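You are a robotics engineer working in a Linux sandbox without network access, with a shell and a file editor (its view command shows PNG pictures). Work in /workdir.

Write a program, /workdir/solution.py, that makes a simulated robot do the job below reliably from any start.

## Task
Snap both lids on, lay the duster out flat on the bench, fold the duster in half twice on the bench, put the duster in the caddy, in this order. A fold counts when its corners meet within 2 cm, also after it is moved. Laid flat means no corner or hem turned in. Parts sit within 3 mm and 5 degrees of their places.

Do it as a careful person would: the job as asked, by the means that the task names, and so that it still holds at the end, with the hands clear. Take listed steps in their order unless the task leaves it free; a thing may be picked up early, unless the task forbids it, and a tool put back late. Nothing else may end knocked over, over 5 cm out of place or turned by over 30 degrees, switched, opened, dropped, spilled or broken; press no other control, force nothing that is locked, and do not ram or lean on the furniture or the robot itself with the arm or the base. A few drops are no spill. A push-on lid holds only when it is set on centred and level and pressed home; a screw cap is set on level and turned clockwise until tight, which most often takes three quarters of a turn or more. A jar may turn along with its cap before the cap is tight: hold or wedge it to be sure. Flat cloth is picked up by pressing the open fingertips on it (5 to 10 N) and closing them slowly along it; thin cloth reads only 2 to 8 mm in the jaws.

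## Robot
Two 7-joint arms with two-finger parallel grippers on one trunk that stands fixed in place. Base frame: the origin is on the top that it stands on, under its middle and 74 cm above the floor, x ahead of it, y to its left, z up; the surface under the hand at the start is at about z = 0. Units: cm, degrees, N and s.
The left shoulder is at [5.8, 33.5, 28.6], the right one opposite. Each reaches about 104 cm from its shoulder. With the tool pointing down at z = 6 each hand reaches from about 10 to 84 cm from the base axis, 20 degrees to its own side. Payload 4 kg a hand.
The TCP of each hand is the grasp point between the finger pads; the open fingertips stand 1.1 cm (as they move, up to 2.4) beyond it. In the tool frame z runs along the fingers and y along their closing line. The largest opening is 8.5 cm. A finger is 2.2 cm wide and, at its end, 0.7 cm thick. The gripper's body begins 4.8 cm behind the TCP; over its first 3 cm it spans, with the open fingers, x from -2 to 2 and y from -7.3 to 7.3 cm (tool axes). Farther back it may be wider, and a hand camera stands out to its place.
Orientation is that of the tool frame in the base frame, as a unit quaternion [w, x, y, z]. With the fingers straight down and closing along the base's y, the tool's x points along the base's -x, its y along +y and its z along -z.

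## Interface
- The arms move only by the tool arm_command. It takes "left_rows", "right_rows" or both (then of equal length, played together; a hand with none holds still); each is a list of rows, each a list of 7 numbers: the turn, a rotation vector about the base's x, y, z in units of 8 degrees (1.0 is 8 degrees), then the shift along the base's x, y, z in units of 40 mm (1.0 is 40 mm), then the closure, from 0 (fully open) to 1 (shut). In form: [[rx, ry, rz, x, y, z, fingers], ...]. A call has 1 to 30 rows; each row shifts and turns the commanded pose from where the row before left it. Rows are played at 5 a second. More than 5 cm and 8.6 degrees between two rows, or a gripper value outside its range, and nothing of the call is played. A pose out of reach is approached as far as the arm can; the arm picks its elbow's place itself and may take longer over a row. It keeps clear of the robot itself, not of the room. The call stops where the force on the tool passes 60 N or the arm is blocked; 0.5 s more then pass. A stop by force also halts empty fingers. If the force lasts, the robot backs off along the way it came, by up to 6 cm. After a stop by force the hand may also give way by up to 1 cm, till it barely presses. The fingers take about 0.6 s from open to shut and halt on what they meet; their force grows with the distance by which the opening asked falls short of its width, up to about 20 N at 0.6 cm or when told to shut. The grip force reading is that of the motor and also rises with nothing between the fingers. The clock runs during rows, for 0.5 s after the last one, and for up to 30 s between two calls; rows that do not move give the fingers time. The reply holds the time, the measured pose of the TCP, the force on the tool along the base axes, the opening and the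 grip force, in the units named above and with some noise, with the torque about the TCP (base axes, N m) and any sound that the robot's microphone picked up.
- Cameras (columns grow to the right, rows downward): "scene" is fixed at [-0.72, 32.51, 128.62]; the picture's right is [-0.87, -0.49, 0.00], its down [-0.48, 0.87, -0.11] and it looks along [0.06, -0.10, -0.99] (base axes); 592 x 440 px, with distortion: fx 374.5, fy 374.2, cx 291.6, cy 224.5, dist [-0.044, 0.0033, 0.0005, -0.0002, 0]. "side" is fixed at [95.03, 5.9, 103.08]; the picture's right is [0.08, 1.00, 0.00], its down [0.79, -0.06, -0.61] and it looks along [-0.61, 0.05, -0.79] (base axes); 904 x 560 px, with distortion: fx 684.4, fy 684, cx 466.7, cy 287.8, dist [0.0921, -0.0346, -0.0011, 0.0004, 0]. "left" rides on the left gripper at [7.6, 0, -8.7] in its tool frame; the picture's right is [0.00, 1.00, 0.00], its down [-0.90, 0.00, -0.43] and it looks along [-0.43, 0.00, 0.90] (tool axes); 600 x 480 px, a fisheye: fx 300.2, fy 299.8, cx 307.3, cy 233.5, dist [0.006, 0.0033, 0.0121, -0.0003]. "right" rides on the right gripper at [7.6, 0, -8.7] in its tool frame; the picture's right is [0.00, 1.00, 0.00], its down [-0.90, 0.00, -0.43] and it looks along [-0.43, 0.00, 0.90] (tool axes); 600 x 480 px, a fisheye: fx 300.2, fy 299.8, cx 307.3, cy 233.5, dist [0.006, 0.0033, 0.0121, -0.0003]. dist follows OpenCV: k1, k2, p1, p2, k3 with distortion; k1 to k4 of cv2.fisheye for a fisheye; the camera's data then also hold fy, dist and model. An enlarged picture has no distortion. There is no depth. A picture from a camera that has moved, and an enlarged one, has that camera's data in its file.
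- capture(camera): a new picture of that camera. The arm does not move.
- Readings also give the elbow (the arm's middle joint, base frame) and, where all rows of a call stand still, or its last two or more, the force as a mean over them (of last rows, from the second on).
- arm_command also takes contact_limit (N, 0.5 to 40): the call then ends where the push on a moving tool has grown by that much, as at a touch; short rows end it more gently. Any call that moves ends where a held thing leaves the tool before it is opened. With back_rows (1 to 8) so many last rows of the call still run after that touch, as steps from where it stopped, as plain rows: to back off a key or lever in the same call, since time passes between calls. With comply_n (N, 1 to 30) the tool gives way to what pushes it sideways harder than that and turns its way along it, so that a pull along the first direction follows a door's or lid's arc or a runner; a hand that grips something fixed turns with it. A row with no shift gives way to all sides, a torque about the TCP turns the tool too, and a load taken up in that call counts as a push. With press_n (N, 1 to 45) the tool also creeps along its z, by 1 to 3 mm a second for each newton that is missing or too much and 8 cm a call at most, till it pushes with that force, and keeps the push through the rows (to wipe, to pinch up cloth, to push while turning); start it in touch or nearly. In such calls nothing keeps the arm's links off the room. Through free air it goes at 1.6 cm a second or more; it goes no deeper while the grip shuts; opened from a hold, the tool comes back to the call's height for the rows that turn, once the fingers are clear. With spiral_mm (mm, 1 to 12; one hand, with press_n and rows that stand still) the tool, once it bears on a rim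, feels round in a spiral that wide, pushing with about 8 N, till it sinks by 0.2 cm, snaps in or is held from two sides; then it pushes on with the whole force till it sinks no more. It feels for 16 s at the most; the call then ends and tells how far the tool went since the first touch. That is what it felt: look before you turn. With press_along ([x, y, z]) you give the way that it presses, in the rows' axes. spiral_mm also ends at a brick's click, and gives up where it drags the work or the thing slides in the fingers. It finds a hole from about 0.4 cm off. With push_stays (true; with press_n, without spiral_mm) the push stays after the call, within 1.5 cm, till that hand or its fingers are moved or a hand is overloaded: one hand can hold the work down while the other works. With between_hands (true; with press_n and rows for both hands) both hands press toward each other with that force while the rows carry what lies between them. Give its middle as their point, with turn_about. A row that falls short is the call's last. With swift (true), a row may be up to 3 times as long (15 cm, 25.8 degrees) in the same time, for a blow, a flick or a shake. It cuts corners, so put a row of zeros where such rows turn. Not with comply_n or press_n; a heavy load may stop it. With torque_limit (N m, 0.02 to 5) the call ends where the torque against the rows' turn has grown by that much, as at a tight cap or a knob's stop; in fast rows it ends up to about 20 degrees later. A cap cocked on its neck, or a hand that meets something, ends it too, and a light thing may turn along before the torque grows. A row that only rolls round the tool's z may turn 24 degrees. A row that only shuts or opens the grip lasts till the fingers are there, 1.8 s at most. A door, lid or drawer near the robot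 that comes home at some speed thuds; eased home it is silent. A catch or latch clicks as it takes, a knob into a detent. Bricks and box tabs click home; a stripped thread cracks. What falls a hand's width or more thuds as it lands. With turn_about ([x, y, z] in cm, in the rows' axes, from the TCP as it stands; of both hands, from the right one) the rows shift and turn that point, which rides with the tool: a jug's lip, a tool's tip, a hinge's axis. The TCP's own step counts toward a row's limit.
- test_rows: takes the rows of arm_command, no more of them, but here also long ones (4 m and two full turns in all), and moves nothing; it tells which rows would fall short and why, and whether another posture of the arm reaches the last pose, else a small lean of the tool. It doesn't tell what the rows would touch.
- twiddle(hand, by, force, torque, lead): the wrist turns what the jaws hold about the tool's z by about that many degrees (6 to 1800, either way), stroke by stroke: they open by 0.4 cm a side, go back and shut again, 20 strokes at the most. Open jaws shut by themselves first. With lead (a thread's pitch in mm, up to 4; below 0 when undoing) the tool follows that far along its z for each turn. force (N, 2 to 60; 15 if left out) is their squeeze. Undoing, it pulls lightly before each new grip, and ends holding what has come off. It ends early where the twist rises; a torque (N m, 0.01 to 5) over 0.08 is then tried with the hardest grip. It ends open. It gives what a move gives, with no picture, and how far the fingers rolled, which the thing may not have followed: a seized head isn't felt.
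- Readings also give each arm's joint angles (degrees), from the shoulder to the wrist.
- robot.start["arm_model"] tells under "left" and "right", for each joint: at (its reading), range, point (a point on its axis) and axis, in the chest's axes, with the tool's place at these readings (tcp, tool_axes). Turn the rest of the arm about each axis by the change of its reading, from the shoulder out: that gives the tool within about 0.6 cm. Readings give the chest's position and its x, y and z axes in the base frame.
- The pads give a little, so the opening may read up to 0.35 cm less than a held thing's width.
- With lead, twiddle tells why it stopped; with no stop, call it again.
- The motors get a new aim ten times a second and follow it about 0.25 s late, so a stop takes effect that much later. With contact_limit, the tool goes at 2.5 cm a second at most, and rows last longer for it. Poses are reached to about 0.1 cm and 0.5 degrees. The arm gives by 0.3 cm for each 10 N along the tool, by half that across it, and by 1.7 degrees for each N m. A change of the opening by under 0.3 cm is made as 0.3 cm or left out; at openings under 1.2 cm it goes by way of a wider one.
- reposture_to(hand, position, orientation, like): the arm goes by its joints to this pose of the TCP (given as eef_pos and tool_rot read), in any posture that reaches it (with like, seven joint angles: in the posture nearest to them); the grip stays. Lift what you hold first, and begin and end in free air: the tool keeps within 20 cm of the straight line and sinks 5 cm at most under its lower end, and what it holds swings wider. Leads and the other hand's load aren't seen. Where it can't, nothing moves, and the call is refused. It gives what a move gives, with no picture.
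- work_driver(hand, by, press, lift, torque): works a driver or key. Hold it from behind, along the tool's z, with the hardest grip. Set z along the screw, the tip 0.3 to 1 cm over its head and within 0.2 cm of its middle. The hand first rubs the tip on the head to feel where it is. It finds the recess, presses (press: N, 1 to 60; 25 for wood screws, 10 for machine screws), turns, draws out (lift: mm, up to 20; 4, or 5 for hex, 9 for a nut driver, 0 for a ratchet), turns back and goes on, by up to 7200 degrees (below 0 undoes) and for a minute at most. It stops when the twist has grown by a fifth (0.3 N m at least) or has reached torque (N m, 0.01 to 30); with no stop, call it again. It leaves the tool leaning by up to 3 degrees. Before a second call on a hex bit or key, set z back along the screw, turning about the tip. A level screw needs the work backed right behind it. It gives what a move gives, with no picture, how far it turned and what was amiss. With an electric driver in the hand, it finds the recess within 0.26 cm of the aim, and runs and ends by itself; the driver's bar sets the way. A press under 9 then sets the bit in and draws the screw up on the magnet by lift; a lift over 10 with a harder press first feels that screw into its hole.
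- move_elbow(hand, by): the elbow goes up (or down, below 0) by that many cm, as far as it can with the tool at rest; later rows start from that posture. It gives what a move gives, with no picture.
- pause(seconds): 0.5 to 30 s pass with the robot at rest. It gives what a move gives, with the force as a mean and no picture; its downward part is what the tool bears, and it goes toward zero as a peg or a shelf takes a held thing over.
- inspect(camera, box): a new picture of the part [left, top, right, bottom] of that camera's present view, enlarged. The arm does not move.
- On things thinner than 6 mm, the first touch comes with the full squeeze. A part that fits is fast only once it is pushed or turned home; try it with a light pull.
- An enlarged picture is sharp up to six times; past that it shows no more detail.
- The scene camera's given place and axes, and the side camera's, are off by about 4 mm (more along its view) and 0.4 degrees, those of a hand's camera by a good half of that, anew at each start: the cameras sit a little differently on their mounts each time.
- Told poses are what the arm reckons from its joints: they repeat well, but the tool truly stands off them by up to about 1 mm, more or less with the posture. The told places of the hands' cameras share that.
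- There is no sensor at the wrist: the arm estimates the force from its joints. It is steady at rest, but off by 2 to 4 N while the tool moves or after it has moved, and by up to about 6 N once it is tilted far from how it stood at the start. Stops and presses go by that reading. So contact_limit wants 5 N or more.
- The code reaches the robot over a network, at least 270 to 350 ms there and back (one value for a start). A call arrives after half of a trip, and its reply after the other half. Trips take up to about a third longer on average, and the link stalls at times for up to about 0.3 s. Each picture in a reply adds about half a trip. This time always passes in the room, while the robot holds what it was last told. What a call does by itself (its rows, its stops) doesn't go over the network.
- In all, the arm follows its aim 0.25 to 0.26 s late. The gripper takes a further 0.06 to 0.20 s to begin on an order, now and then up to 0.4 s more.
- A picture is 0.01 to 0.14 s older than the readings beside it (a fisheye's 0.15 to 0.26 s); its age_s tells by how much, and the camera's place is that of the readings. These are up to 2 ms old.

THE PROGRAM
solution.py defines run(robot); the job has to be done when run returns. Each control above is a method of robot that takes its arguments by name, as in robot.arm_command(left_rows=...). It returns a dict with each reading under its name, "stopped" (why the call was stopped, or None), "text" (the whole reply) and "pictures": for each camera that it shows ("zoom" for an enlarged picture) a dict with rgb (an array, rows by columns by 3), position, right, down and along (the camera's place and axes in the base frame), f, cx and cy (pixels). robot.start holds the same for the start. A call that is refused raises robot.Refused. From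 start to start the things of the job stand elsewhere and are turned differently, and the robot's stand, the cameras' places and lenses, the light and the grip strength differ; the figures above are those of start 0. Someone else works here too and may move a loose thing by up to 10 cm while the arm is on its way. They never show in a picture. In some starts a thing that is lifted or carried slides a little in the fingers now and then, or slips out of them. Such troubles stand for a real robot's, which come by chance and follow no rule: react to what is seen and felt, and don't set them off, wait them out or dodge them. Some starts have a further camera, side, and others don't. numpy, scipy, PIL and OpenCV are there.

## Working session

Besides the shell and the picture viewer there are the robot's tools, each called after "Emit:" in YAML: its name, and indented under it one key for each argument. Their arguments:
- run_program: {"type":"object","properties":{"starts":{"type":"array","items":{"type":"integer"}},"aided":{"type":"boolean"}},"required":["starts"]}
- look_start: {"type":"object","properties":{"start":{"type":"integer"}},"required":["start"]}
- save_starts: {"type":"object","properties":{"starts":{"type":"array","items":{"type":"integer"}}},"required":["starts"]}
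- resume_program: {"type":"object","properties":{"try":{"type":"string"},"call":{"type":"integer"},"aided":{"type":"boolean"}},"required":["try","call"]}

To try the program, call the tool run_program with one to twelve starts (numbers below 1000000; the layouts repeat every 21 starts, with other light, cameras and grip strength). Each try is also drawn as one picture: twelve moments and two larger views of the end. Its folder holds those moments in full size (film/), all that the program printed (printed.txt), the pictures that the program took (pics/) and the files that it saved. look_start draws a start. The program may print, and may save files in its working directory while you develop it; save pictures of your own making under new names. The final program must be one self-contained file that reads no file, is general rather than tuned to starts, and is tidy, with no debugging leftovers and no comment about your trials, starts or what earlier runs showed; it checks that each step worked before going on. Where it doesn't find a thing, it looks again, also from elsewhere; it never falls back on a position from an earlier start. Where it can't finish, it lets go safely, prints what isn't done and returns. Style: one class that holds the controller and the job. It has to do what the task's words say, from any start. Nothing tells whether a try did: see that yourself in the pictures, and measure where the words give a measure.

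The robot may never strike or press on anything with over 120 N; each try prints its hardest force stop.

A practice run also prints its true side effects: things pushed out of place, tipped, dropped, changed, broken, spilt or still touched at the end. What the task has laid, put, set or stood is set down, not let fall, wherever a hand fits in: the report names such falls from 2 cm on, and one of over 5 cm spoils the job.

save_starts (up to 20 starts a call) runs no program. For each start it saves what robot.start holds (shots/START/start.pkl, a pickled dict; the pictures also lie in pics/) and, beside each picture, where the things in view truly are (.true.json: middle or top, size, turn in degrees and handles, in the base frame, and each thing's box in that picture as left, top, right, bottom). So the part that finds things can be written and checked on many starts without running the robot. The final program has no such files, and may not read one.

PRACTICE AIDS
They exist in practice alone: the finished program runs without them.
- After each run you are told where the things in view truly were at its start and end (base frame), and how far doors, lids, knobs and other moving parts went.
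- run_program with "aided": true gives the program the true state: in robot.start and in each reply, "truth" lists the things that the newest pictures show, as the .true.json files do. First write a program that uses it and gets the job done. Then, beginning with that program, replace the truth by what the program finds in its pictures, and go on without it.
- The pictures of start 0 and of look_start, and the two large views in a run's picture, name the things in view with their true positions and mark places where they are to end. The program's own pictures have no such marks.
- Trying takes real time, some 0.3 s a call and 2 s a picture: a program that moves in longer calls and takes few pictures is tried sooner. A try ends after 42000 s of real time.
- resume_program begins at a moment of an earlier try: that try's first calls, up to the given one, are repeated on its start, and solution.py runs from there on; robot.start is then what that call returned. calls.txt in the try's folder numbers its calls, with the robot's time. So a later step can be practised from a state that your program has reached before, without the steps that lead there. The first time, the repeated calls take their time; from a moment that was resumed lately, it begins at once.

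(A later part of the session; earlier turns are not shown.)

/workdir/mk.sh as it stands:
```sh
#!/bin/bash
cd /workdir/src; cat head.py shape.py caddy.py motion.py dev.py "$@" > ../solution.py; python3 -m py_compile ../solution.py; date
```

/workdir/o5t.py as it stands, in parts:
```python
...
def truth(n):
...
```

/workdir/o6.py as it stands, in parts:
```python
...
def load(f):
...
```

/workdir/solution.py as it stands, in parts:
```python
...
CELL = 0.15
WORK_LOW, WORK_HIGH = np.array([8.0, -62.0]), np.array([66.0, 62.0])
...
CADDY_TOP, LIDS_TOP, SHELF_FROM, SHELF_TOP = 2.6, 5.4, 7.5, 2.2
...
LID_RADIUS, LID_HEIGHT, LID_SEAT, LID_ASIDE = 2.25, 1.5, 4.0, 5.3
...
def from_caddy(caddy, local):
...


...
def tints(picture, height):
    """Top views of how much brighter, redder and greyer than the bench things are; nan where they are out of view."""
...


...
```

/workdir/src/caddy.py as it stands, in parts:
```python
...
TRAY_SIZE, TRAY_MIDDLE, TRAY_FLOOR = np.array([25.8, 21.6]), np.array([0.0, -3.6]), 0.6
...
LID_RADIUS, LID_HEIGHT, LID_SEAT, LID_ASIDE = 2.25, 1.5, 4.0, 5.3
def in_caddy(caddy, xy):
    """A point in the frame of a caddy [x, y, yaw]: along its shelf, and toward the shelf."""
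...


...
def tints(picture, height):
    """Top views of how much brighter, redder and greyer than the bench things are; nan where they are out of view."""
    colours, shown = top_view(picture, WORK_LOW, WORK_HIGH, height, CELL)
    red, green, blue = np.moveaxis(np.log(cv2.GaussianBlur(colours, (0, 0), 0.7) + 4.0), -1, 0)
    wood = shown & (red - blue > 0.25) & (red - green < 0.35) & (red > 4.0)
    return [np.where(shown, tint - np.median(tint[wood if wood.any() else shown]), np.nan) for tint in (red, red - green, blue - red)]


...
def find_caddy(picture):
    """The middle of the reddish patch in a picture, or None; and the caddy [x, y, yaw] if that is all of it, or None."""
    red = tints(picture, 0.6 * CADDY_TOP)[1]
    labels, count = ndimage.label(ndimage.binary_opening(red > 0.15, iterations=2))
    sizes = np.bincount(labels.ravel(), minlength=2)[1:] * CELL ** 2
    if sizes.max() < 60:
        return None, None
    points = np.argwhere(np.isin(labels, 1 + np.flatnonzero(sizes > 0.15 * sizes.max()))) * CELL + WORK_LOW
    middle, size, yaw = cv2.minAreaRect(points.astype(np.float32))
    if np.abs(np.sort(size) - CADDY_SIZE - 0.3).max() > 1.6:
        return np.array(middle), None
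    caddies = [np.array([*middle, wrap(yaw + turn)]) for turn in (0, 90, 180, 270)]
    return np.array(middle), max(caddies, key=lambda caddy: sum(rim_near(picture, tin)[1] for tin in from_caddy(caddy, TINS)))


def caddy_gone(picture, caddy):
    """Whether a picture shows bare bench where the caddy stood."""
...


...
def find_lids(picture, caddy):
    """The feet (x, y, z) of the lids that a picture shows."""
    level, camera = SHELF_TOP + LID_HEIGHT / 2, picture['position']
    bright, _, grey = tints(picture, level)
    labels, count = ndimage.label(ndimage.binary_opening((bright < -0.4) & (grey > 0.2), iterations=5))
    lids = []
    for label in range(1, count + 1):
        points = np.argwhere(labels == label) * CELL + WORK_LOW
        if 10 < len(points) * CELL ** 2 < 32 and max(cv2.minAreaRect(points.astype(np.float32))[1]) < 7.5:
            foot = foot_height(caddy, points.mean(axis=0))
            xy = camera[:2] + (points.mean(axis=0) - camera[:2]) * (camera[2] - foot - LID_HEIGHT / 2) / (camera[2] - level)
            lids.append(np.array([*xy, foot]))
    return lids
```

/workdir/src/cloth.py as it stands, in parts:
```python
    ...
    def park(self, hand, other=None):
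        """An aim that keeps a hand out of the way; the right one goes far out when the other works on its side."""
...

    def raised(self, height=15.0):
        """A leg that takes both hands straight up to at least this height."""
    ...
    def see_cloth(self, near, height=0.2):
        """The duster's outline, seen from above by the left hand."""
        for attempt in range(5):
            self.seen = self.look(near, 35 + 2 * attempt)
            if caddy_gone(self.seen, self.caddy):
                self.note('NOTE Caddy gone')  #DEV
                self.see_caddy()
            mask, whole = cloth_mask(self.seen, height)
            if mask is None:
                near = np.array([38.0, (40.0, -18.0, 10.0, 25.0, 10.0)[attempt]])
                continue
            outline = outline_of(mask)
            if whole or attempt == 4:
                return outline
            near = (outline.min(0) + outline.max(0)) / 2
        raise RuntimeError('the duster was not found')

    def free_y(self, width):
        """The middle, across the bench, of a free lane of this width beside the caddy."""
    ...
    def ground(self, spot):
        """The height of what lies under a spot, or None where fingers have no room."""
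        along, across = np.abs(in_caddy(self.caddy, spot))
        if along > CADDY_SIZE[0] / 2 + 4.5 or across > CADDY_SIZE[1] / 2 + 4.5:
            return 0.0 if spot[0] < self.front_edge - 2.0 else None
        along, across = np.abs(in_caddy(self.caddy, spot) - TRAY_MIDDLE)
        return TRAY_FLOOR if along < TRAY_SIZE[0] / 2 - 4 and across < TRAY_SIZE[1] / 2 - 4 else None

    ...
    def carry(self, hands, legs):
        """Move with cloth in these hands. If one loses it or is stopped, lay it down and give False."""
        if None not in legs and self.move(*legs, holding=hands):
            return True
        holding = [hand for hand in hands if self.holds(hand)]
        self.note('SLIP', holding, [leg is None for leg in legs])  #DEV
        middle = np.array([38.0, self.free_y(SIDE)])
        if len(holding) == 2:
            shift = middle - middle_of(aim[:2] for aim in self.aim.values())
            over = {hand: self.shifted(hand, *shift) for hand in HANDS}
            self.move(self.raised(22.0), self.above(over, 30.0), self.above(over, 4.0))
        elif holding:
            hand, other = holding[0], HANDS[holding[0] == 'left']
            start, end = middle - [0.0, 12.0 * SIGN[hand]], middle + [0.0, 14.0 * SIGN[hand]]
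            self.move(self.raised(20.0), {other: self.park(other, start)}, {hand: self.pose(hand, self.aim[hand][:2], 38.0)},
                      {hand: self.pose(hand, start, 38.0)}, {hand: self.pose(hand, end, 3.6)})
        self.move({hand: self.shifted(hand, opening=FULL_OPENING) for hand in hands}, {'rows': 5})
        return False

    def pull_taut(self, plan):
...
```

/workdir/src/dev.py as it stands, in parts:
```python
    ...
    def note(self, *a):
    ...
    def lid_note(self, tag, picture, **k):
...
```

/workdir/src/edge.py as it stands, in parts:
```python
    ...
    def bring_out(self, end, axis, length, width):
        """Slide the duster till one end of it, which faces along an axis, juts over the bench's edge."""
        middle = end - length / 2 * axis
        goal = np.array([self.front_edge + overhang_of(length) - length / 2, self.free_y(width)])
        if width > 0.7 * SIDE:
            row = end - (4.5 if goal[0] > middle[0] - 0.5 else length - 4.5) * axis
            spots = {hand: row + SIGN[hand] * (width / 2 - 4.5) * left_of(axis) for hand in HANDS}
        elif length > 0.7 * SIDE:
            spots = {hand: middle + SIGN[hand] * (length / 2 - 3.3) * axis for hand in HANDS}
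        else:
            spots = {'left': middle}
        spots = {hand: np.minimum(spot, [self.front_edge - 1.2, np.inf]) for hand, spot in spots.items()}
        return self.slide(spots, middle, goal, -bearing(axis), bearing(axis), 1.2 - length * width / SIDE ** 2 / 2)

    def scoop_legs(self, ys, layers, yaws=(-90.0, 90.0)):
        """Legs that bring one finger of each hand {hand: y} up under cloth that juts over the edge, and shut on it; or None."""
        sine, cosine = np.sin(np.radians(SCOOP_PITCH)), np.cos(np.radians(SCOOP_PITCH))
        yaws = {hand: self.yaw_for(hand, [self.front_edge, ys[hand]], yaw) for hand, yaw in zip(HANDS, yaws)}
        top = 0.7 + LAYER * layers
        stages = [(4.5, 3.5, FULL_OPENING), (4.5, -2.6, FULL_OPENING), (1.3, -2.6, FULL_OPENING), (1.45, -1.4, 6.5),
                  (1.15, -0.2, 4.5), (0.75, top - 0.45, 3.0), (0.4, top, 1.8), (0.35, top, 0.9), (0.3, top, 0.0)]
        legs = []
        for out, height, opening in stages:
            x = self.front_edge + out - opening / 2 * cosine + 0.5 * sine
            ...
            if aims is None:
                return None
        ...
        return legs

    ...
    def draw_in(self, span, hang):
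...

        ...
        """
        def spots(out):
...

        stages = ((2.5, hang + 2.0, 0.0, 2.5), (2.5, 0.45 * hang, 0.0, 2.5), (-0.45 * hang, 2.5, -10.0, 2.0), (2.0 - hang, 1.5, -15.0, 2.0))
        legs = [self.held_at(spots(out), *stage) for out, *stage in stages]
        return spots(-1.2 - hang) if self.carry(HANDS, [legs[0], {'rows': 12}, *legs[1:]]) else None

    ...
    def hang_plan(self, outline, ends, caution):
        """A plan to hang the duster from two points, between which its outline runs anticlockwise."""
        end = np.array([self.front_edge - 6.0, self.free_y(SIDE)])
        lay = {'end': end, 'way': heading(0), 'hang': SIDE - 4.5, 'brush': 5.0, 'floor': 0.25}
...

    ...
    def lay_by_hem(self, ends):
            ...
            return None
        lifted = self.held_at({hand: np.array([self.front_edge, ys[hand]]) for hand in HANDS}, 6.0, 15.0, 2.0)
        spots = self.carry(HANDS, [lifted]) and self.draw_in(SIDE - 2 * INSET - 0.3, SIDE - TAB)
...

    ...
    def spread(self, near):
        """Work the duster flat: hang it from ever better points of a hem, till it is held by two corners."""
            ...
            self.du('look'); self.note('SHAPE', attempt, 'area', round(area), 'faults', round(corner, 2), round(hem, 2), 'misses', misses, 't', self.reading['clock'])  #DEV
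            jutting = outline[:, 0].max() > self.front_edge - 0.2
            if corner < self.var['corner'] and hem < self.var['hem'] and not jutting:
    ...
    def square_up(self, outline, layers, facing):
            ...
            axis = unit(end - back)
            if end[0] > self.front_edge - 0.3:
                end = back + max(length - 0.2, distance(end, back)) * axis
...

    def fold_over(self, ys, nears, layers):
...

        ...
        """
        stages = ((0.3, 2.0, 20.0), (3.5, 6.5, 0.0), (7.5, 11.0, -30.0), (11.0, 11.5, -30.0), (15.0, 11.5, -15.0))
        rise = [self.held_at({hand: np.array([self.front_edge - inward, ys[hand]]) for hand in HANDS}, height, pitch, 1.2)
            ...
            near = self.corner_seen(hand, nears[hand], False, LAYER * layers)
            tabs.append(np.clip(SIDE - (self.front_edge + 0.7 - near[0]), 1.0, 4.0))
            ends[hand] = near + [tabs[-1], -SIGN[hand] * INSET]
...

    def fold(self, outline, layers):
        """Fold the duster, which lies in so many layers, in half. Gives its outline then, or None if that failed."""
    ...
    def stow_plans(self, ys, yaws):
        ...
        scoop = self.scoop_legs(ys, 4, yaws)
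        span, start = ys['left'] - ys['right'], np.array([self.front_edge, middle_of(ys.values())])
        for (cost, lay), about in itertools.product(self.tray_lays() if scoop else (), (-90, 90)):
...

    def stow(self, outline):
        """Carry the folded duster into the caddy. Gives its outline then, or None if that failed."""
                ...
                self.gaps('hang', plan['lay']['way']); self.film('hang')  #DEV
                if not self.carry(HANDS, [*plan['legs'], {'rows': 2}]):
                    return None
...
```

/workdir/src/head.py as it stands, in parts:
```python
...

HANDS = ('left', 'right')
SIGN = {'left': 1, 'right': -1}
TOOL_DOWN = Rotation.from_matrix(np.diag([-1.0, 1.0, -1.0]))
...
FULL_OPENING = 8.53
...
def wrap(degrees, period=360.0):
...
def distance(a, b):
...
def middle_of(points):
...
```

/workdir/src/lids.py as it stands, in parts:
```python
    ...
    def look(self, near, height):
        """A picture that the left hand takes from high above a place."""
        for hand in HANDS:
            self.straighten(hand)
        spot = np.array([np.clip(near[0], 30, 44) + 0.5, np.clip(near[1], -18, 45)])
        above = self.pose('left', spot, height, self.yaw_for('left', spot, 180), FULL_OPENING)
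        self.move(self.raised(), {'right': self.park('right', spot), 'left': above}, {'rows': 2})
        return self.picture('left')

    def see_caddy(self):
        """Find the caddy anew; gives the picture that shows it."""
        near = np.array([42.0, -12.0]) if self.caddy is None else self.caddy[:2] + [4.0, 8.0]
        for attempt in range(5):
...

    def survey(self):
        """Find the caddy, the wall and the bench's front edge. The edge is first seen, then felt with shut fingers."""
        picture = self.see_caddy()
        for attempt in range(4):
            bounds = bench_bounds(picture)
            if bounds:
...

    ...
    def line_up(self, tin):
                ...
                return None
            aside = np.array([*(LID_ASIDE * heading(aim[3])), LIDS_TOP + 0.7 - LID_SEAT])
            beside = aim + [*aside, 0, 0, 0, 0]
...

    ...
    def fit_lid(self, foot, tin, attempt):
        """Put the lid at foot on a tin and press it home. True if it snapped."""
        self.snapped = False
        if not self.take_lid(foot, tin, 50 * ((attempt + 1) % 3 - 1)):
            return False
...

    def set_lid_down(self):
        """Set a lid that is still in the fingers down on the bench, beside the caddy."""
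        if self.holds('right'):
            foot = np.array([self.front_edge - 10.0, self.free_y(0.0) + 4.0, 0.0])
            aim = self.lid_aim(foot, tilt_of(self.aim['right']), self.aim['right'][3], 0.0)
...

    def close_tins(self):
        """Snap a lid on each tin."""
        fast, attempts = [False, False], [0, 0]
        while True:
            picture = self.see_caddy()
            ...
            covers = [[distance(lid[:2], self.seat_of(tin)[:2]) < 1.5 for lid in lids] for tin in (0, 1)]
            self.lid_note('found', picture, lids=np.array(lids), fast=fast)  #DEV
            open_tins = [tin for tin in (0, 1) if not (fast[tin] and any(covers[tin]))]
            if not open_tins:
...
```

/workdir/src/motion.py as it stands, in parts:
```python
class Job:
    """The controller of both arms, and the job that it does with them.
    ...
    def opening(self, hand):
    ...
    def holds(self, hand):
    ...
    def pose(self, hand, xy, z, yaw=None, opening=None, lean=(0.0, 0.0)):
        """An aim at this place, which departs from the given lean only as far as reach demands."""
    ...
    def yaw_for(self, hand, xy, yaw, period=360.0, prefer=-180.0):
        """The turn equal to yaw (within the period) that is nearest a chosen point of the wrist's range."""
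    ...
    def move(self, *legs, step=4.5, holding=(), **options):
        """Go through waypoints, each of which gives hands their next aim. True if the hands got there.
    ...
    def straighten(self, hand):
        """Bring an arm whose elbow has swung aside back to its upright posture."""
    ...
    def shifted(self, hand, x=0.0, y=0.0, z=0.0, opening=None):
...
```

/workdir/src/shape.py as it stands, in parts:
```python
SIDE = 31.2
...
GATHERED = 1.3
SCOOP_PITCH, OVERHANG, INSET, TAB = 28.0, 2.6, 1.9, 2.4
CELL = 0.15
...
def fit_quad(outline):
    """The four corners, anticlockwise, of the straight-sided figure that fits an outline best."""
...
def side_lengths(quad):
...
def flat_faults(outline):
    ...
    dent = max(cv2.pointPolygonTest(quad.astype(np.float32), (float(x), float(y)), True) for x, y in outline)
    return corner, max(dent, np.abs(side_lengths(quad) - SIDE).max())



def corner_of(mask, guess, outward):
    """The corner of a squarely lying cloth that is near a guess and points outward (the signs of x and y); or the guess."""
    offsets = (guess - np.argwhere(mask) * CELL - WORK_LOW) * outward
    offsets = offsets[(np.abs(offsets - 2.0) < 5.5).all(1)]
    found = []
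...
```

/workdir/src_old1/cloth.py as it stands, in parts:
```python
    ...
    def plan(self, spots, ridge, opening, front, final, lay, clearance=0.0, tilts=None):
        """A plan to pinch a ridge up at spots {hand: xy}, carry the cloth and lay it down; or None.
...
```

```bash
cd /workdir; cp -r src src_old2; python3 - <<'E'
import re
def sub(f, pairs):
    s=open('src/'+f).read()
    for a,b in pairs:
        assert s.count(a)==1,(f,a,s.count(a))
        s=s.replace(a,b)
    open('src/'+f,'w').write(s)
sub('shape.py',[("28.0, 2.6, 1.9, 2.4","28.0, 1.3, 1.9, 2.4"),
("""    return corner, max(dent, np.abs(side_lengths(quad) - SIDE).max())

""","""    return corner, max(dent, np.abs(side_lengths(quad) - SIDE).max())


def fold_fault(outline, layers):
    \"\"\"How far the worst side of an outline is from that of the duster folded in so many layers.\"\"\"
    wanted = SIDE / 2 * np.array([1, 1, 4 / layers, 4 / layers])
    return np.abs(np.sort(side_lengths(fit_quad(outline))) - wanted).max()
""")])
sub('caddy.py',[("    caddies = [np.array([*middle, wrap(yaw + turn)]) for turn in (0, 90, 180, 270)]",
"    caddies = [np.array([*middle, wrap(yaw + 90 * (size[0] > size[1]) + turn)]) for turn in (0, 180)]"),
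("wood = shown & (red - blue > 0.25) &","wood = shown & (np.abs(red - blue - 0.6) < 0.35) &")])
sub('cloth.py',[("self.front_edge - 2.0 else","self.front_edge - 3.0 else"),
("seen from above by the left hand","seen from above"),
("""        holding = [hand for hand in hands if self.holds(hand)]
        self.note('SLIP', holding, [leg is None for leg in legs])  #DEV
        middle""","""        self.note('SLIP', [hand for hand in hands if self.holds(hand)], [leg is None for leg in legs])  #DEV
        self.put_down()
        return False

    def put_down(self):
        \"\"\"Lay what cloth is in the fingers down on the free part of the bench, and open them.\"\"\"
        holding = [hand for hand in HANDS if self.holds(hand)]
        middle"""),
("""        self.move({hand: self.shifted(hand, opening=FULL_OPENING) for hand in hands}, {'rows': 5})
        return False
""","""        self.move({hand: self.shifted(hand, opening=FULL_OPENING) for hand in HANDS}, {'rows': 5})
""")])
sub('edge.py',[("[self.front_edge - 1.2, np.inf]","[self.front_edge - 2.2, np.inf]"),
("""[(4.5, 3.5, FULL_OPENING), (4.5, -2.6, FULL_OPENING), (1.3, -2.6, FULL_OPENING), (1.45, -1.4, 6.5),
                  (1.15, -0.2, 4.5), (0.75, top - 0.45, 3.0), (0.4, top, 1.8), (0.35, top, 0.9), (0.3, top, 0.0)]""",
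"""[(3.5, 3.5, FULL_OPENING), (3.5, -2.6, FULL_OPENING), (0.3, -2.6, FULL_OPENING), (0.45, -1.4, 6.5),
                  (0.15, -0.2, 4.5), (-0.25, top - 0.45, 3.0), (-0.6, top, 1.8), (-0.65, top, 0.9), (-0.7, top, 0.0)]"""),
("((2.5, hang + 2.0, 0.0, 2.5), (2.5, 0.45 * hang, 0.0, 2.5), (-0.45 * hang, 2.5, -10.0, 2.0), (2.0 - hang, 1.5, -15.0, 2.0))",
 "((1.5, hang + 2.0, 0.0, 2.5), (1.5, 0.45 * hang, 0.0, 2.5), (-1.0 - 0.45 * hang, 2.5, -10.0, 2.0), (1.0 - hang, 1.5, -15.0, 2.0))"),
("spots(-1.2 - hang)","spots(-2.2 - hang)"),
("[self.front_edge - 6.0, self.free_y(SIDE)]","[self.front_edge - 7.0, self.free_y(SIDE)]"),
("np.array([self.front_edge, ys[hand]]) for hand in HANDS}, 6.0","np.array([self.front_edge - 1.0, ys[hand]]) for hand in HANDS}, 6.0"),
("max() > self.front_edge - 0.2","max() > self.front_edge - 1.0"),
("end[0] > self.front_edge - 0.3","end[0] > self.front_edge - 1.3"),
("((0.3, 2.0, 20.0), (3.5, 6.5, 0.0), (7.5, 11.0, -30.0), (11.0, 11.5, -30.0), (15.0, 11.5, -15.0))","((1.3, 2.0, 20.0), (4.5, 6.5, 0.0), (8.5, 11.0, -30.0), (12.0, 11.5, -30.0), (16.0, 11.5, -15.0))"),
("np.clip(SIDE - (self.front_edge + 0.7 - near[0]), 1.0, 4.0)","np.clip(SIDE - (self.front_edge - 0.3 - near[0]), 1.0, 4.0) + self.var['tab2'] * (layers - 1)"),
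("np.array([self.front_edge, middle_of(ys.values())])","np.array([self.front_edge - 1.0, middle_of(ys.values())])"),
("""                if not self.carry(HANDS, [*plan['legs'], {'rows': 2}]):""","""                if caddy_gone(self.picture('right'), self.caddy):
                    self.note('NOTE Caddy gone at hang')  #DEV
                    self.put_down()
                    return None
                if not self.carry(HANDS, [*plan['legs'], {'rows': 2}]):"""),
])
sub('lids.py',[('''        """A picture that the left hand takes from high above a place."""
        for hand in HANDS:
            self.straighten(hand)
        spot = np.array([np.clip(near[0], 30, 44) + 0.5, np.clip(near[1], -18, 45)])
        above = self.pose('left', spot, height, self.yaw_for('left', spot, 180), FULL_OPENING)
        self.move(self.raised(), {'right': self.park('right', spot), 'left': above}, {'rows': 2})
        return self.picture('left')
''','''        """A picture that a hand takes from high above a place; the right one only once the wall beside it is known."""
        for hand in HANDS:
            self.straighten(hand)
        hand, other = HANDS[::-1] if near[1] < -8.0 and self.front_edge else HANDS
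        spot = np.array([np.clip(near[0], 30, 44) + 0.5, np.clip(near[1], -33 if hand == 'right' else -18, 45)])
        above = self.pose(hand, spot, height, self.yaw_for(hand, spot, 180), None if self.holds(hand) else FULL_OPENING)
        self.move(self.raised(), {other: self.park(other, spot), hand: above}, {'rows': 2})
        return self.picture(hand)
'''),
("else self.caddy[:2] + [4.0, 8.0]","else self.caddy[:2]"),
("self.front_edge - 10.0","self.front_edge - 11.0"),
("LIDS_TOP + 0.7 - LID_SEAT]","LIDS_TOP + 1.1 - LID_SEAT]"),
('''    def close_tins(self):''','''    def see_lids(self):
        """The feet of the lids; while fewer than two show, a hand looks from other places too."""
        pictures = itertools.chain([self.see_caddy()], (self.look([x, self.caddy[1] + aside], 40.0) for x, aside in ((44, -5), (28, 12), (40, 30))))
        lids = []
        for picture in pictures:
            lids += [lid for lid in find_lids(picture, self.caddy)
                     if lid[0] > 12.0 and lid[1] > self.wall and all(distance(lid[:2], other[:2]) > 3.0 for other in lids)]
            self.lid_note('found', picture, lids=np.array(lids))  #DEV
            if len(lids) > 1:
                break
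        return lids

    def close_tins(self):'''),
('''            picture = self.see_caddy()
            lids = [lid for lid in find_lids(picture, self.caddy) if lid[0] > 12.0 and lid[1] > self.wall]
''','''            lids = self.see_lids()
'''),
("            self.lid_note('found', picture, lids=np.array(lids), fast=fast)  #DEV\n",""),
('''    def close_tins(self):
        """Snap a lid on each tin."""
        fast, attempts = [False, False], [0, 0]
''','''    def close_tins(self):
        """Snap a lid on each tin that does not have one fast on it."""
        fast, attempts = self.lid_fast, [0, 0]
'''),
])
sub('motion.py',[("        self.snapped = False\n","        self.snapped, self.lid_fast = False, [False, False]\n")])
E
cat > src/top.py <<'E'

    # ------------------------------------------------------------------ the job

    def tidy_duster(self):
        """Spread the duster, fold it twice and put it in the caddy; where a step comes out badly, begin again."""
        near = np.array([36.0, 4.0])
        for rounds_left in range(self.var['rounds'] - 1, -1, -1):
            slack = self.var['slack'] if rounds_left else 3.0
            self.to_do = STEPS[1:]
            outline = self.spread(near)
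            for layers in (1, 2):
                self.to_do = STEPS[1 + layers:]
                outline = self.fold(outline, layers)
                self.note('CHECK', layers, None if outline is None else round(fold_fault(outline, 2 * layers), 2))  #DEV
                if outline is None or fold_fault(outline, 2 * layers) > slack:
                    break
            else:
                self.to_do = STEPS[4:]
                outline = self.stow(outline)
                self.note('CHECK stow', None if outline is None else (round(fold_fault(outline, 4), 2), self.in_tray(outline), side_lengths(fit_quad(outline)).round(1)))  #DEV
                if outline is not None and self.in_tray(outline) and fold_fault(outline, 4) < slack + 0.6:
                    return
            near = self.outline.mean(axis=0)
        raise RuntimeError('the duster does not keep its folds')

    def in_tray(self, outline):
        return (np.abs(in_caddy(self.caddy, outline) - TRAY_MIDDLE) < TRAY_SIZE / 2 + 0.5).all()

    def withdraw(self):
        """Set down what is still in the fingers, and take the hands clear."""
        if self.holds('right') and self.opening('right') > LID_RADIUS:
            self.set_lid_down()
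        elif any(map(self.holds, HANDS)):
            self.put_down()
        self.move(self.raised(), {hand: self.park(hand) for hand in HANDS})

    def work(self):
        """Do the whole job, and tell what of it is not done."""
        self.setup()  #DEV
        self.to_do = STEPS
        try:
            self.survey()
            self.close_tins()
            self.tidy_duster()
            self.to_do = STEPS[:1]
            self.close_tins()
            print('The job is done.')
        except (RuntimeError, self.robot.Refused) as error:
            print(f'Stopped: {error}. Not done: {"; ".join(self.to_do)}.')
        try:
            self.withdraw()
        except self.robot.Refused as error:
            print(f'The hands could not be taken clear: {error}')
        self.note('DONE', self.reading['clock'])  #DEV
E
cat > src/y9.py <<'E'

    var = dict(tries=30, corner=1.0, hem=1.1, lead=2.0, pat=0.15, miss=0.0, tab2=1.0, rounds=3, slack=1.2, lids_only=False)
    def setup(self):
        import os
        n = int(os.path.basename(os.getcwd())[:3])
        self.var.update(VARS.get(n, {})); self.note('VAR', VARS.get(n))
        if self.var['lids_only']: self.tidy_duster = lambda: None

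VARS = {68: dict(lids_only=True)}

def run(robot):
    Job(robot).work()
E
python3 - <<'E'
s=open('/workdir/src/head.py').read()
s=s.replace("HANDS = ('left', 'right')\n","STEPS = ('snap both lids on', 'lay the duster out flat', 'fold it in half', 'fold it in half again', 'put it in the caddy')\nHANDS = ('left', 'right')\n",1)
open('/workdir/src/head.py','w').write(s)
E
./mk.sh cloth.py lids.py edge.py top.py y9.py; cat o9.py; python3 o5.py | cut -c1-200
```

```text
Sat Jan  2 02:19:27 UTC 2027
"""Smoke test of the lid code with the perception stubbed."""
import os,sys,numpy as np,solution as S,o5t,fake
n=int(sys.argv[1]); C,W=o5t.truth(n); pk=os.path.abspath('runs/060_start14/v01_plan.pkl')
class F(fake.Fake):
    def arm_command(s,**k):
        r=super().arm_command(**k); rows=k.get('right_rows')
        if rows and abs((1-rows[-1][6])*8.53-3.5)<0.05: r['right_gripper_width']=4.46
        if k.get('contact_limit')==6: r['stopped']='x'
        if k.get('press_n')==45: r['text']='heard: snap'; state.append(1)
        return r
state=[]
f=F(n,[pk]); d=f'/tmp/fk/000_start{n}'; os.makedirs(d,exist_ok=True); os.chdir(d); open('log.txt','w')
S.find_caddy=lambda p:(C[:2],C); S.bench_bounds=lambda p:(56.2,W); S.fit_round=lambda p,g,l,r=0.5:np.array(g)+0.05
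S.find_lids=lambda p,c:[np.array([*S.from_caddy(C,S.TINS[t] if len(state)>t else [(-10.6,10.6)[t],11]),2.2]) for t in (0,1)]
S.Job.straighten=lambda s,h:None
try: S.Job(f).work()
except RuntimeError as e: print(e)
print(''.join(l[:130]+'\n' for l in open('log.txt').read().split('\n')[:int(sys.argv[2])]))
0 cam [38.  4.] caddy [-0.   0.5 -0.7] edge 56.38 wall 0.1 lids [([-12.3, 5.4], np.float64(0.0)), ([-31.1, 36.1], np.float64(0.0)), ([0.3, 0.7], np.float64(2.2)), ([0.1, 0.3], np.float64(2.2)), ([22.4
10 cam [38.  5.] caddy [-0.1 -0.3  0.3] edge 56.22 wall -1.1 lids [([-0.2, -0.4], np.float64(2.2)), ([-0.2, -0.2], np.float64(2.2)), ([43.1, -24.0], np.float64(0.0))] gone 0 True
12 cam [38.  5.] caddy [ 0.3 -0.2  0.1] edge 57.28 wall -1.1 lids [([0.2, -0.3], np.float64(2.2)), ([0.4, -0.3], np.float64(2.2))] gone 0 True
14 cam [38. -3.] caddy [-0.5  1.  -0. ] edge 55.78 wall 0.8 lids [([-0.3, 1.4], np.float64(2.2)), ([-0.7, 1.1], np.float64(2.2)), ([12.5, -13.6], np.float64(0.0))] gone 0 True
16 cam [40. 10.] caddy [-0.4 -0.   0.1] edge 56.38 wall -0.6 lids [([-9.0, -1.9], np.float64(0.0)), ([-8.9, 40.9], np.float64(0.0)), ([-0.4, -0.0], np.float64(2.2)), ([-0.2, -0.0], np.float64(2.2))] g
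18 cam [42.  0.] caddy [0.1 0.5 0.2] edge 56.22 wall -0.7 lids [([0.2, 0.2], np.float64(2.2)), ([0.2, 0.3], np.float64(2.2))] gone 0 True
19 cam [44.  6.] caddy [-0.1  0.   0.4] edge 56.38 wall -0.8 lids [([0.1, -0.2], np.float64(2.2)), ([-0.2, -0.1], np.float64(2.2)), ([38.6, -17.0], np.float64(0.0))] gone 0 True
2 cam [41.  7.] caddy [0.5 0.8 0.4] edge 56.52 wall 0.4 lids [([0.3, 0.6], np.float64(2.2)), ([0.5, 0.8], np.float64(2.2))] gone 0 True
3 cam [39. -7.] caddy [-0.2  0.2 -0.3] edge 56.52 wall -0.5 lids [([-9.5, -4.9], np.float64(0.0)), ([-9.5, 37.7], np.float64(0.0)), ([-0.1, 0.2], np.float64(2.2)), ([-0.1, 0.2], np.float64(2.2))] gone
4 cam [41.  6.] caddy [-0.1  0.2 -0. ] edge 56.52 wall -0.3 lids [([-30.2, -3.0], np.float64(0.0)), ([-30.2, 41.2], np.float64(0.0)), ([0.0, 0.2], np.float64(2.2)), ([0.0, 0.2], np.float64(2.2)), ([18
7 cam [40.  7.] caddy [-0.3  0.3  0.6] edge 55.92 wall -0.0 lids [([-12.1, -2.0], np.float64(0.0)), ([-12.1, 40.0], np.float64(0.0)), ([-0.2, 0.1], np.float64(2.2)), ([-0.4, 0.3], np.float64(2.2))] go
9 cam [38.  5.] caddy [-0.   0.3  0.2] edge 56.82 wall -0.3 lids [([-0.0, 0.4], np.float64(2.2)), ([0.1, 0.4], np.float64(2.2))] gone 0 True
```

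```bash
cd /workdir; cat > /tmp/a.py <<'E'
import pickle,cv2,glob,numpy as np,sys
sys.path.insert(0,'/workdir')
import solution as S,o5t
from scipy import ndimage
from solution import *
def blobs(picture):
    level, camera = SHELF_TOP + LID_HEIGHT / 2, picture['position']
    bright, _, grey = tints(picture, level)
    labels, count = ndimage.label(ndimage.binary_opening((bright < -0.4) & (grey > 0.2), iterations=5))
    for label in range(1, count + 1):
        m=labels==label
        points = np.argwhere(m) * CELL + WORK_LOW
        if 10 < len(points) * CELL ** 2 < 32 and max(cv2.minAreaRect(points.astype(np.float32))[1]) < 7.5:
            ring=ndimage.binary_dilation(m,iterations=10)&~ndimage.binary_dilation(m,iterations=6)
            yield points.mean(0), (grey[ring]<0.15).mean()
T=[];F=[]
for f in sorted(glob.glob('runs/067_start*/l*found.pkl'))+sorted(glob.glob('runs/060_start*/v01*.pkl')):
    d=pickle.load(open(f,'rb')); n=int(f.split('start')[1].split('/')[0]); C,W=o5t.truth(n)
    TL=from_caddy(C,[[-10.6,11],[10.6,11],[3.6,11],[-3.6,11]])
    for p,w in blobs(d['pic']):
        (T if np.linalg.norm(TL-p,axis=1).min()<2.7 else F).append((round(w,2),p.round().tolist()))
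print(len(T),sorted(T)[:12]); print(len(F),sorted(F)[::-1][:25])
E
python3 /tmp/a.py
```

```text
102 [(np.float64(0.86), [19.0, -34.0]), (np.float64(0.86), [29.0, -48.0]), (np.float64(0.89), [19.0, -37.0]), (np.float64(0.9), [43.0, -8.0]), (np.float64(0.91), [40.0, -37.0]), (np.float64(0.97), [40.0, -37.0]), (np.float64(0.98), [39.0, -24.0]), (np.float64(0.99), [41.0, -26.0]), (np.float64(1.0), [16.0, -10.0]), (np.float64(1.0), [16.0, -9.0]), (np.float64(1.0), [16.0, -9.0]), (np.float64(1.0), [17.0, -30.0])]
29 [(np.float64(0.97), [10.0, 4.0]), (np.float64(0.96), [10.0, -13.0]), (np.float64(0.96), [9.0, 14.0]), (np.float64(0.96), [9.0, -10.0]), (np.float64(0.95), [10.0, -14.0]), (np.float64(0.94), [10.0, -14.0]), (np.float64(0.77), [9.0, 24.0]), (np.float64(0.7), [10.0, 26.0]), (np.float64(0.68), [9.0, -26.0]), (np.float64(0.66), [10.0, 29.0]), (np.float64(0.58), [9.0, 30.0]), (np.float64(0.41), [39.0, -46.0]), (np.float64(0.38), [19.0, -46.0]), (np.float64(0.04), [65.0, 37.0]), (np.float64(0.04), [65.0, 37.0]), (np.float64(0.01), [64.0, 34.0]), (np.float64(0.0), [65.0, -60.0]), (np.float64(0.0), [64.0, 40.0]), (np.float64(0.0), [64.0, 40.0]), (np.float64(0.0), [64.0, 34.0]), (np.float64(0.0), [64.0, 34.0]), (np.float64(0.0), [64.0, -42.0]), (np.float64(0.0), [64.0, -59.0]), (np.float64(0.0), [64.0, -60.0]), (np.float64(0.0), [63.0, -41.0])]
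```

```bash
cd /workdir; python3 - <<'E'
s=open('src/caddy.py').read()
a="""        points = np.argwhere(labels == label) * CELL + WORK_LOW
        if 10 < len(points) * CELL ** 2 < 32 and max(cv2.minAreaRect(points.astype(np.float32))[1]) < 7.5:
"""
b="""        points = np.argwhere(labels == label) * CELL + WORK_LOW
        if not 10 < len(points) * CELL ** 2 < 32 or max(cv2.minAreaRect(points.astype(np.float32))[1]) > 7.5:
            continue
        away = ndimage.distance_transform_edt(labels != label) * CELL
        if (grey[(away > 0.8) & (away < 1.4)] < 0.15).mean() > 0.7:
"""
assert a in s
s=s.replace(a,b).replace('"""The feet (x, y, z) of the lids that a picture shows."""','"""The feet (x, y, z) of the lids that a picture shows: dark discs with wood round them."""')
open('src/caddy.py','w').write(s)
E
./mk.sh cloth.py lids.py edge.py top.py y9.py; python3 o5.py | cut -c1-220; sed -i "s/^S.Job.straighten.*/S.Job.straighten=lambda s,h:None; S.Job.tidy_duster=lambda s:None/" o9.py; python3 o9.py 13 12; cat ll.py
```

```text
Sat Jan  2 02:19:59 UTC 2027
0 cam [38.  4.] caddy [-0.   0.5 -0.7] edge 56.38 wall 0.1 lids [([-12.3, 5.4], np.float64(0.0)), ([-31.1, 36.1], np.float64(0.0)), ([0.3, 0.7], np.float64(2.2)), ([0.1, 0.3], np.float64(2.2))] gone 0 True
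10 cam [38.  5.] caddy [-0.1 -0.3  0.3] edge 56.22 wall -1.1 lids [([-0.2, -0.4], np.float64(2.2)), ([-0.2, -0.2], np.float64(2.2))] gone 0 True
12 cam [38.  5.] caddy [ 0.3 -0.2  0.1] edge 57.28 wall -1.1 lids [([0.2, -0.3], np.float64(2.2)), ([0.4, -0.3], np.float64(2.2))] gone 0 True
14 cam [38. -3.] caddy [-0.5  1.  -0. ] edge 55.78 wall 0.8 lids [([-0.3, 1.4], np.float64(2.2)), ([-0.7, 1.1], np.float64(2.2))] gone 0 True
16 cam [40. 10.] caddy [-0.4 -0.   0.1] edge 56.38 wall -0.6 lids [([-9.0, -1.9], np.float64(0.0)), ([-0.4, -0.0], np.float64(2.2)), ([-0.2, -0.0], np.float64(2.2))] gone 0 True
18 cam [42.  0.] caddy [0.1 0.5 0.2] edge 56.22 wall -0.7 lids [([0.2, 0.2], np.float64(2.2)), ([0.2, 0.3], np.float64(2.2))] gone 0 True
19 cam [44.  6.] caddy [-0.1  0.   0.4] edge 56.38 wall -0.8 lids [([0.1, -0.2], np.float64(2.2)), ([-0.2, -0.1], np.float64(2.2))] gone 0 True
2 cam [41.  7.] caddy [0.5 0.8 0.4] edge 56.52 wall 0.4 lids [([0.3, 0.6], np.float64(2.2)), ([0.5, 0.8], np.float64(2.2))] gone 0 True
3 cam [39. -7.] caddy [-0.2  0.2 -0.3] edge 56.52 wall -0.5 lids [([-9.5, 37.7], np.float64(0.0)), ([-0.1, 0.2], np.float64(2.2)), ([-0.1, 0.2], np.float64(2.2))] gone 0 True
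4 cam [41.  6.] caddy [-0.1  0.2 -0. ] edge 56.52 wall -0.3 lids [([-30.2, -3.0], np.float64(0.0)), ([0.0, 0.2], np.float64(2.2)), ([0.0, 0.2], np.float64(2.2))] gone 0 True
7 cam [40.  7.] caddy [-0.3  0.3  0.6] edge 55.92 wall -0.0 lids [([-12.1, -2.0], np.float64(0.0)), ([-0.2, 0.1], np.float64(2.2)), ([-0.4, 0.3], np.float64(2.2))] gone 0 True
9 cam [38.  5.] caddy [-0.   0.3  0.2] edge 56.82 wall -0.3 lids [([-0.0, 0.4], np.float64(2.2)), ([0.1, 0.4], np.float64(2.2))] gone 0 True
The job is done.
VAR None
  . t=6.8 (0s) L [42.9, 3.1, 32.5] y-241 l0 F[0, 0, 0] w8.52 g20 R [56.1, -25.5, 28.4] y-237 l0 F[0, 0, 0] w8.52 g20 
  . t=11.1 (0s) L [42.5, -12.0, 35.0] y-180 l0 F[0, 0, 0] w8.53 g20 R [62.0, -33.0, 26.0] y-360 l0 F[0, 0, 0] w8.53 g20 
CADDY [ 30.9 -29.9 165. ] true [0. 0. 0.]
  . t=17.9 (0s) L [53.5, 1.1, 25.1] y-180 l0 F[0, 0, 0] w2.91 g20 R [46.2, -25.1, 26.0] y-123 l0 F[0, 0, 0] w8.53 g20 
  . t=22.9 (0s) L [59.2, 7.8, 0.9] y-180 l0 F[0, 0, 53] w0.5 g20 R [38.0, -21.0, 26.0] y0 l0 F[0, 0, 0] w8.53 g20 
  . t=27.8 (0s) L [55.2, 7.8, 0.9] y-180 l0 F[0, 0, 53] w0.5 g20 {'contact_limit': 6} 
EDGE seen [ 56.2 -56. ] felt 54.1 [ 0.          0.         52.50738738] wall 0.7
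  . t=29.5 (0s) L [56.7, 7.8, 12.9] y-180 l0 F[0, 0, 0] w0.5 g20 
  . t=35.4 (0s) L [40.0, 45.0, 26.0] y-180 l0 F[0, 0, 0] w0.5 g20 R [31.4, -29.9, 35.0] y-180 l0 F[0, 0, 0] w8.53 g20 
CADDY [ 30.9 -29.9 165. ] true [0. 0. 0.]
LID found {'lids': [[38.26, -43.25, 2.2], [17.78, -37.76, 2.2]]} true []

import sys,glob,re,ast
for d in sorted(sum((glob.glob(f'runs/{n}_start*') for n in sys.argv[1:]),[]),key=lambda d:int(d.split('start')[1])):
    s=d.split('start')[1]+':'
    for l in open(d+'/log.txt'):
        if l.startswith('EDGE'): s+=' '+re.sub(r'\s+',' ',l.strip())[5:]
        if l.startswith('TEST'): s+=' T'
        if l.startswith('CADDY None'): s+=' C?'
        if l.startswith('LID'):
            tag=l.split()[1]; k=ast.literal_eval(l[l.index('{'):l.index('}')+1])
            if tag=='found': s+=f"\n   [{len(k['lids'])}]"
            elif tag=='over': s+=f" t{k['tilt']:.0f}"+(' NOFIT' if k['off'] is None else '')
            elif tag=='beside': s+=' '+('nolid' if k['lid'] is None else 'norim' if k['rim'] is None else f"dz{k['lid'][2]-k['rim'][2]:+.2f}")
            elif tag=='down': s+=f" short{k['short']:.2f}"
            elif tag=='spiral': s+=f" spiral{k['short']}"
            elif tag=='touch': s+=f" proud{k['proud']:.2f}"
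            elif tag=='pressed': s+=f" {k['push']:.0f}"+'*'*int(k['snap'])
    print(s)
```

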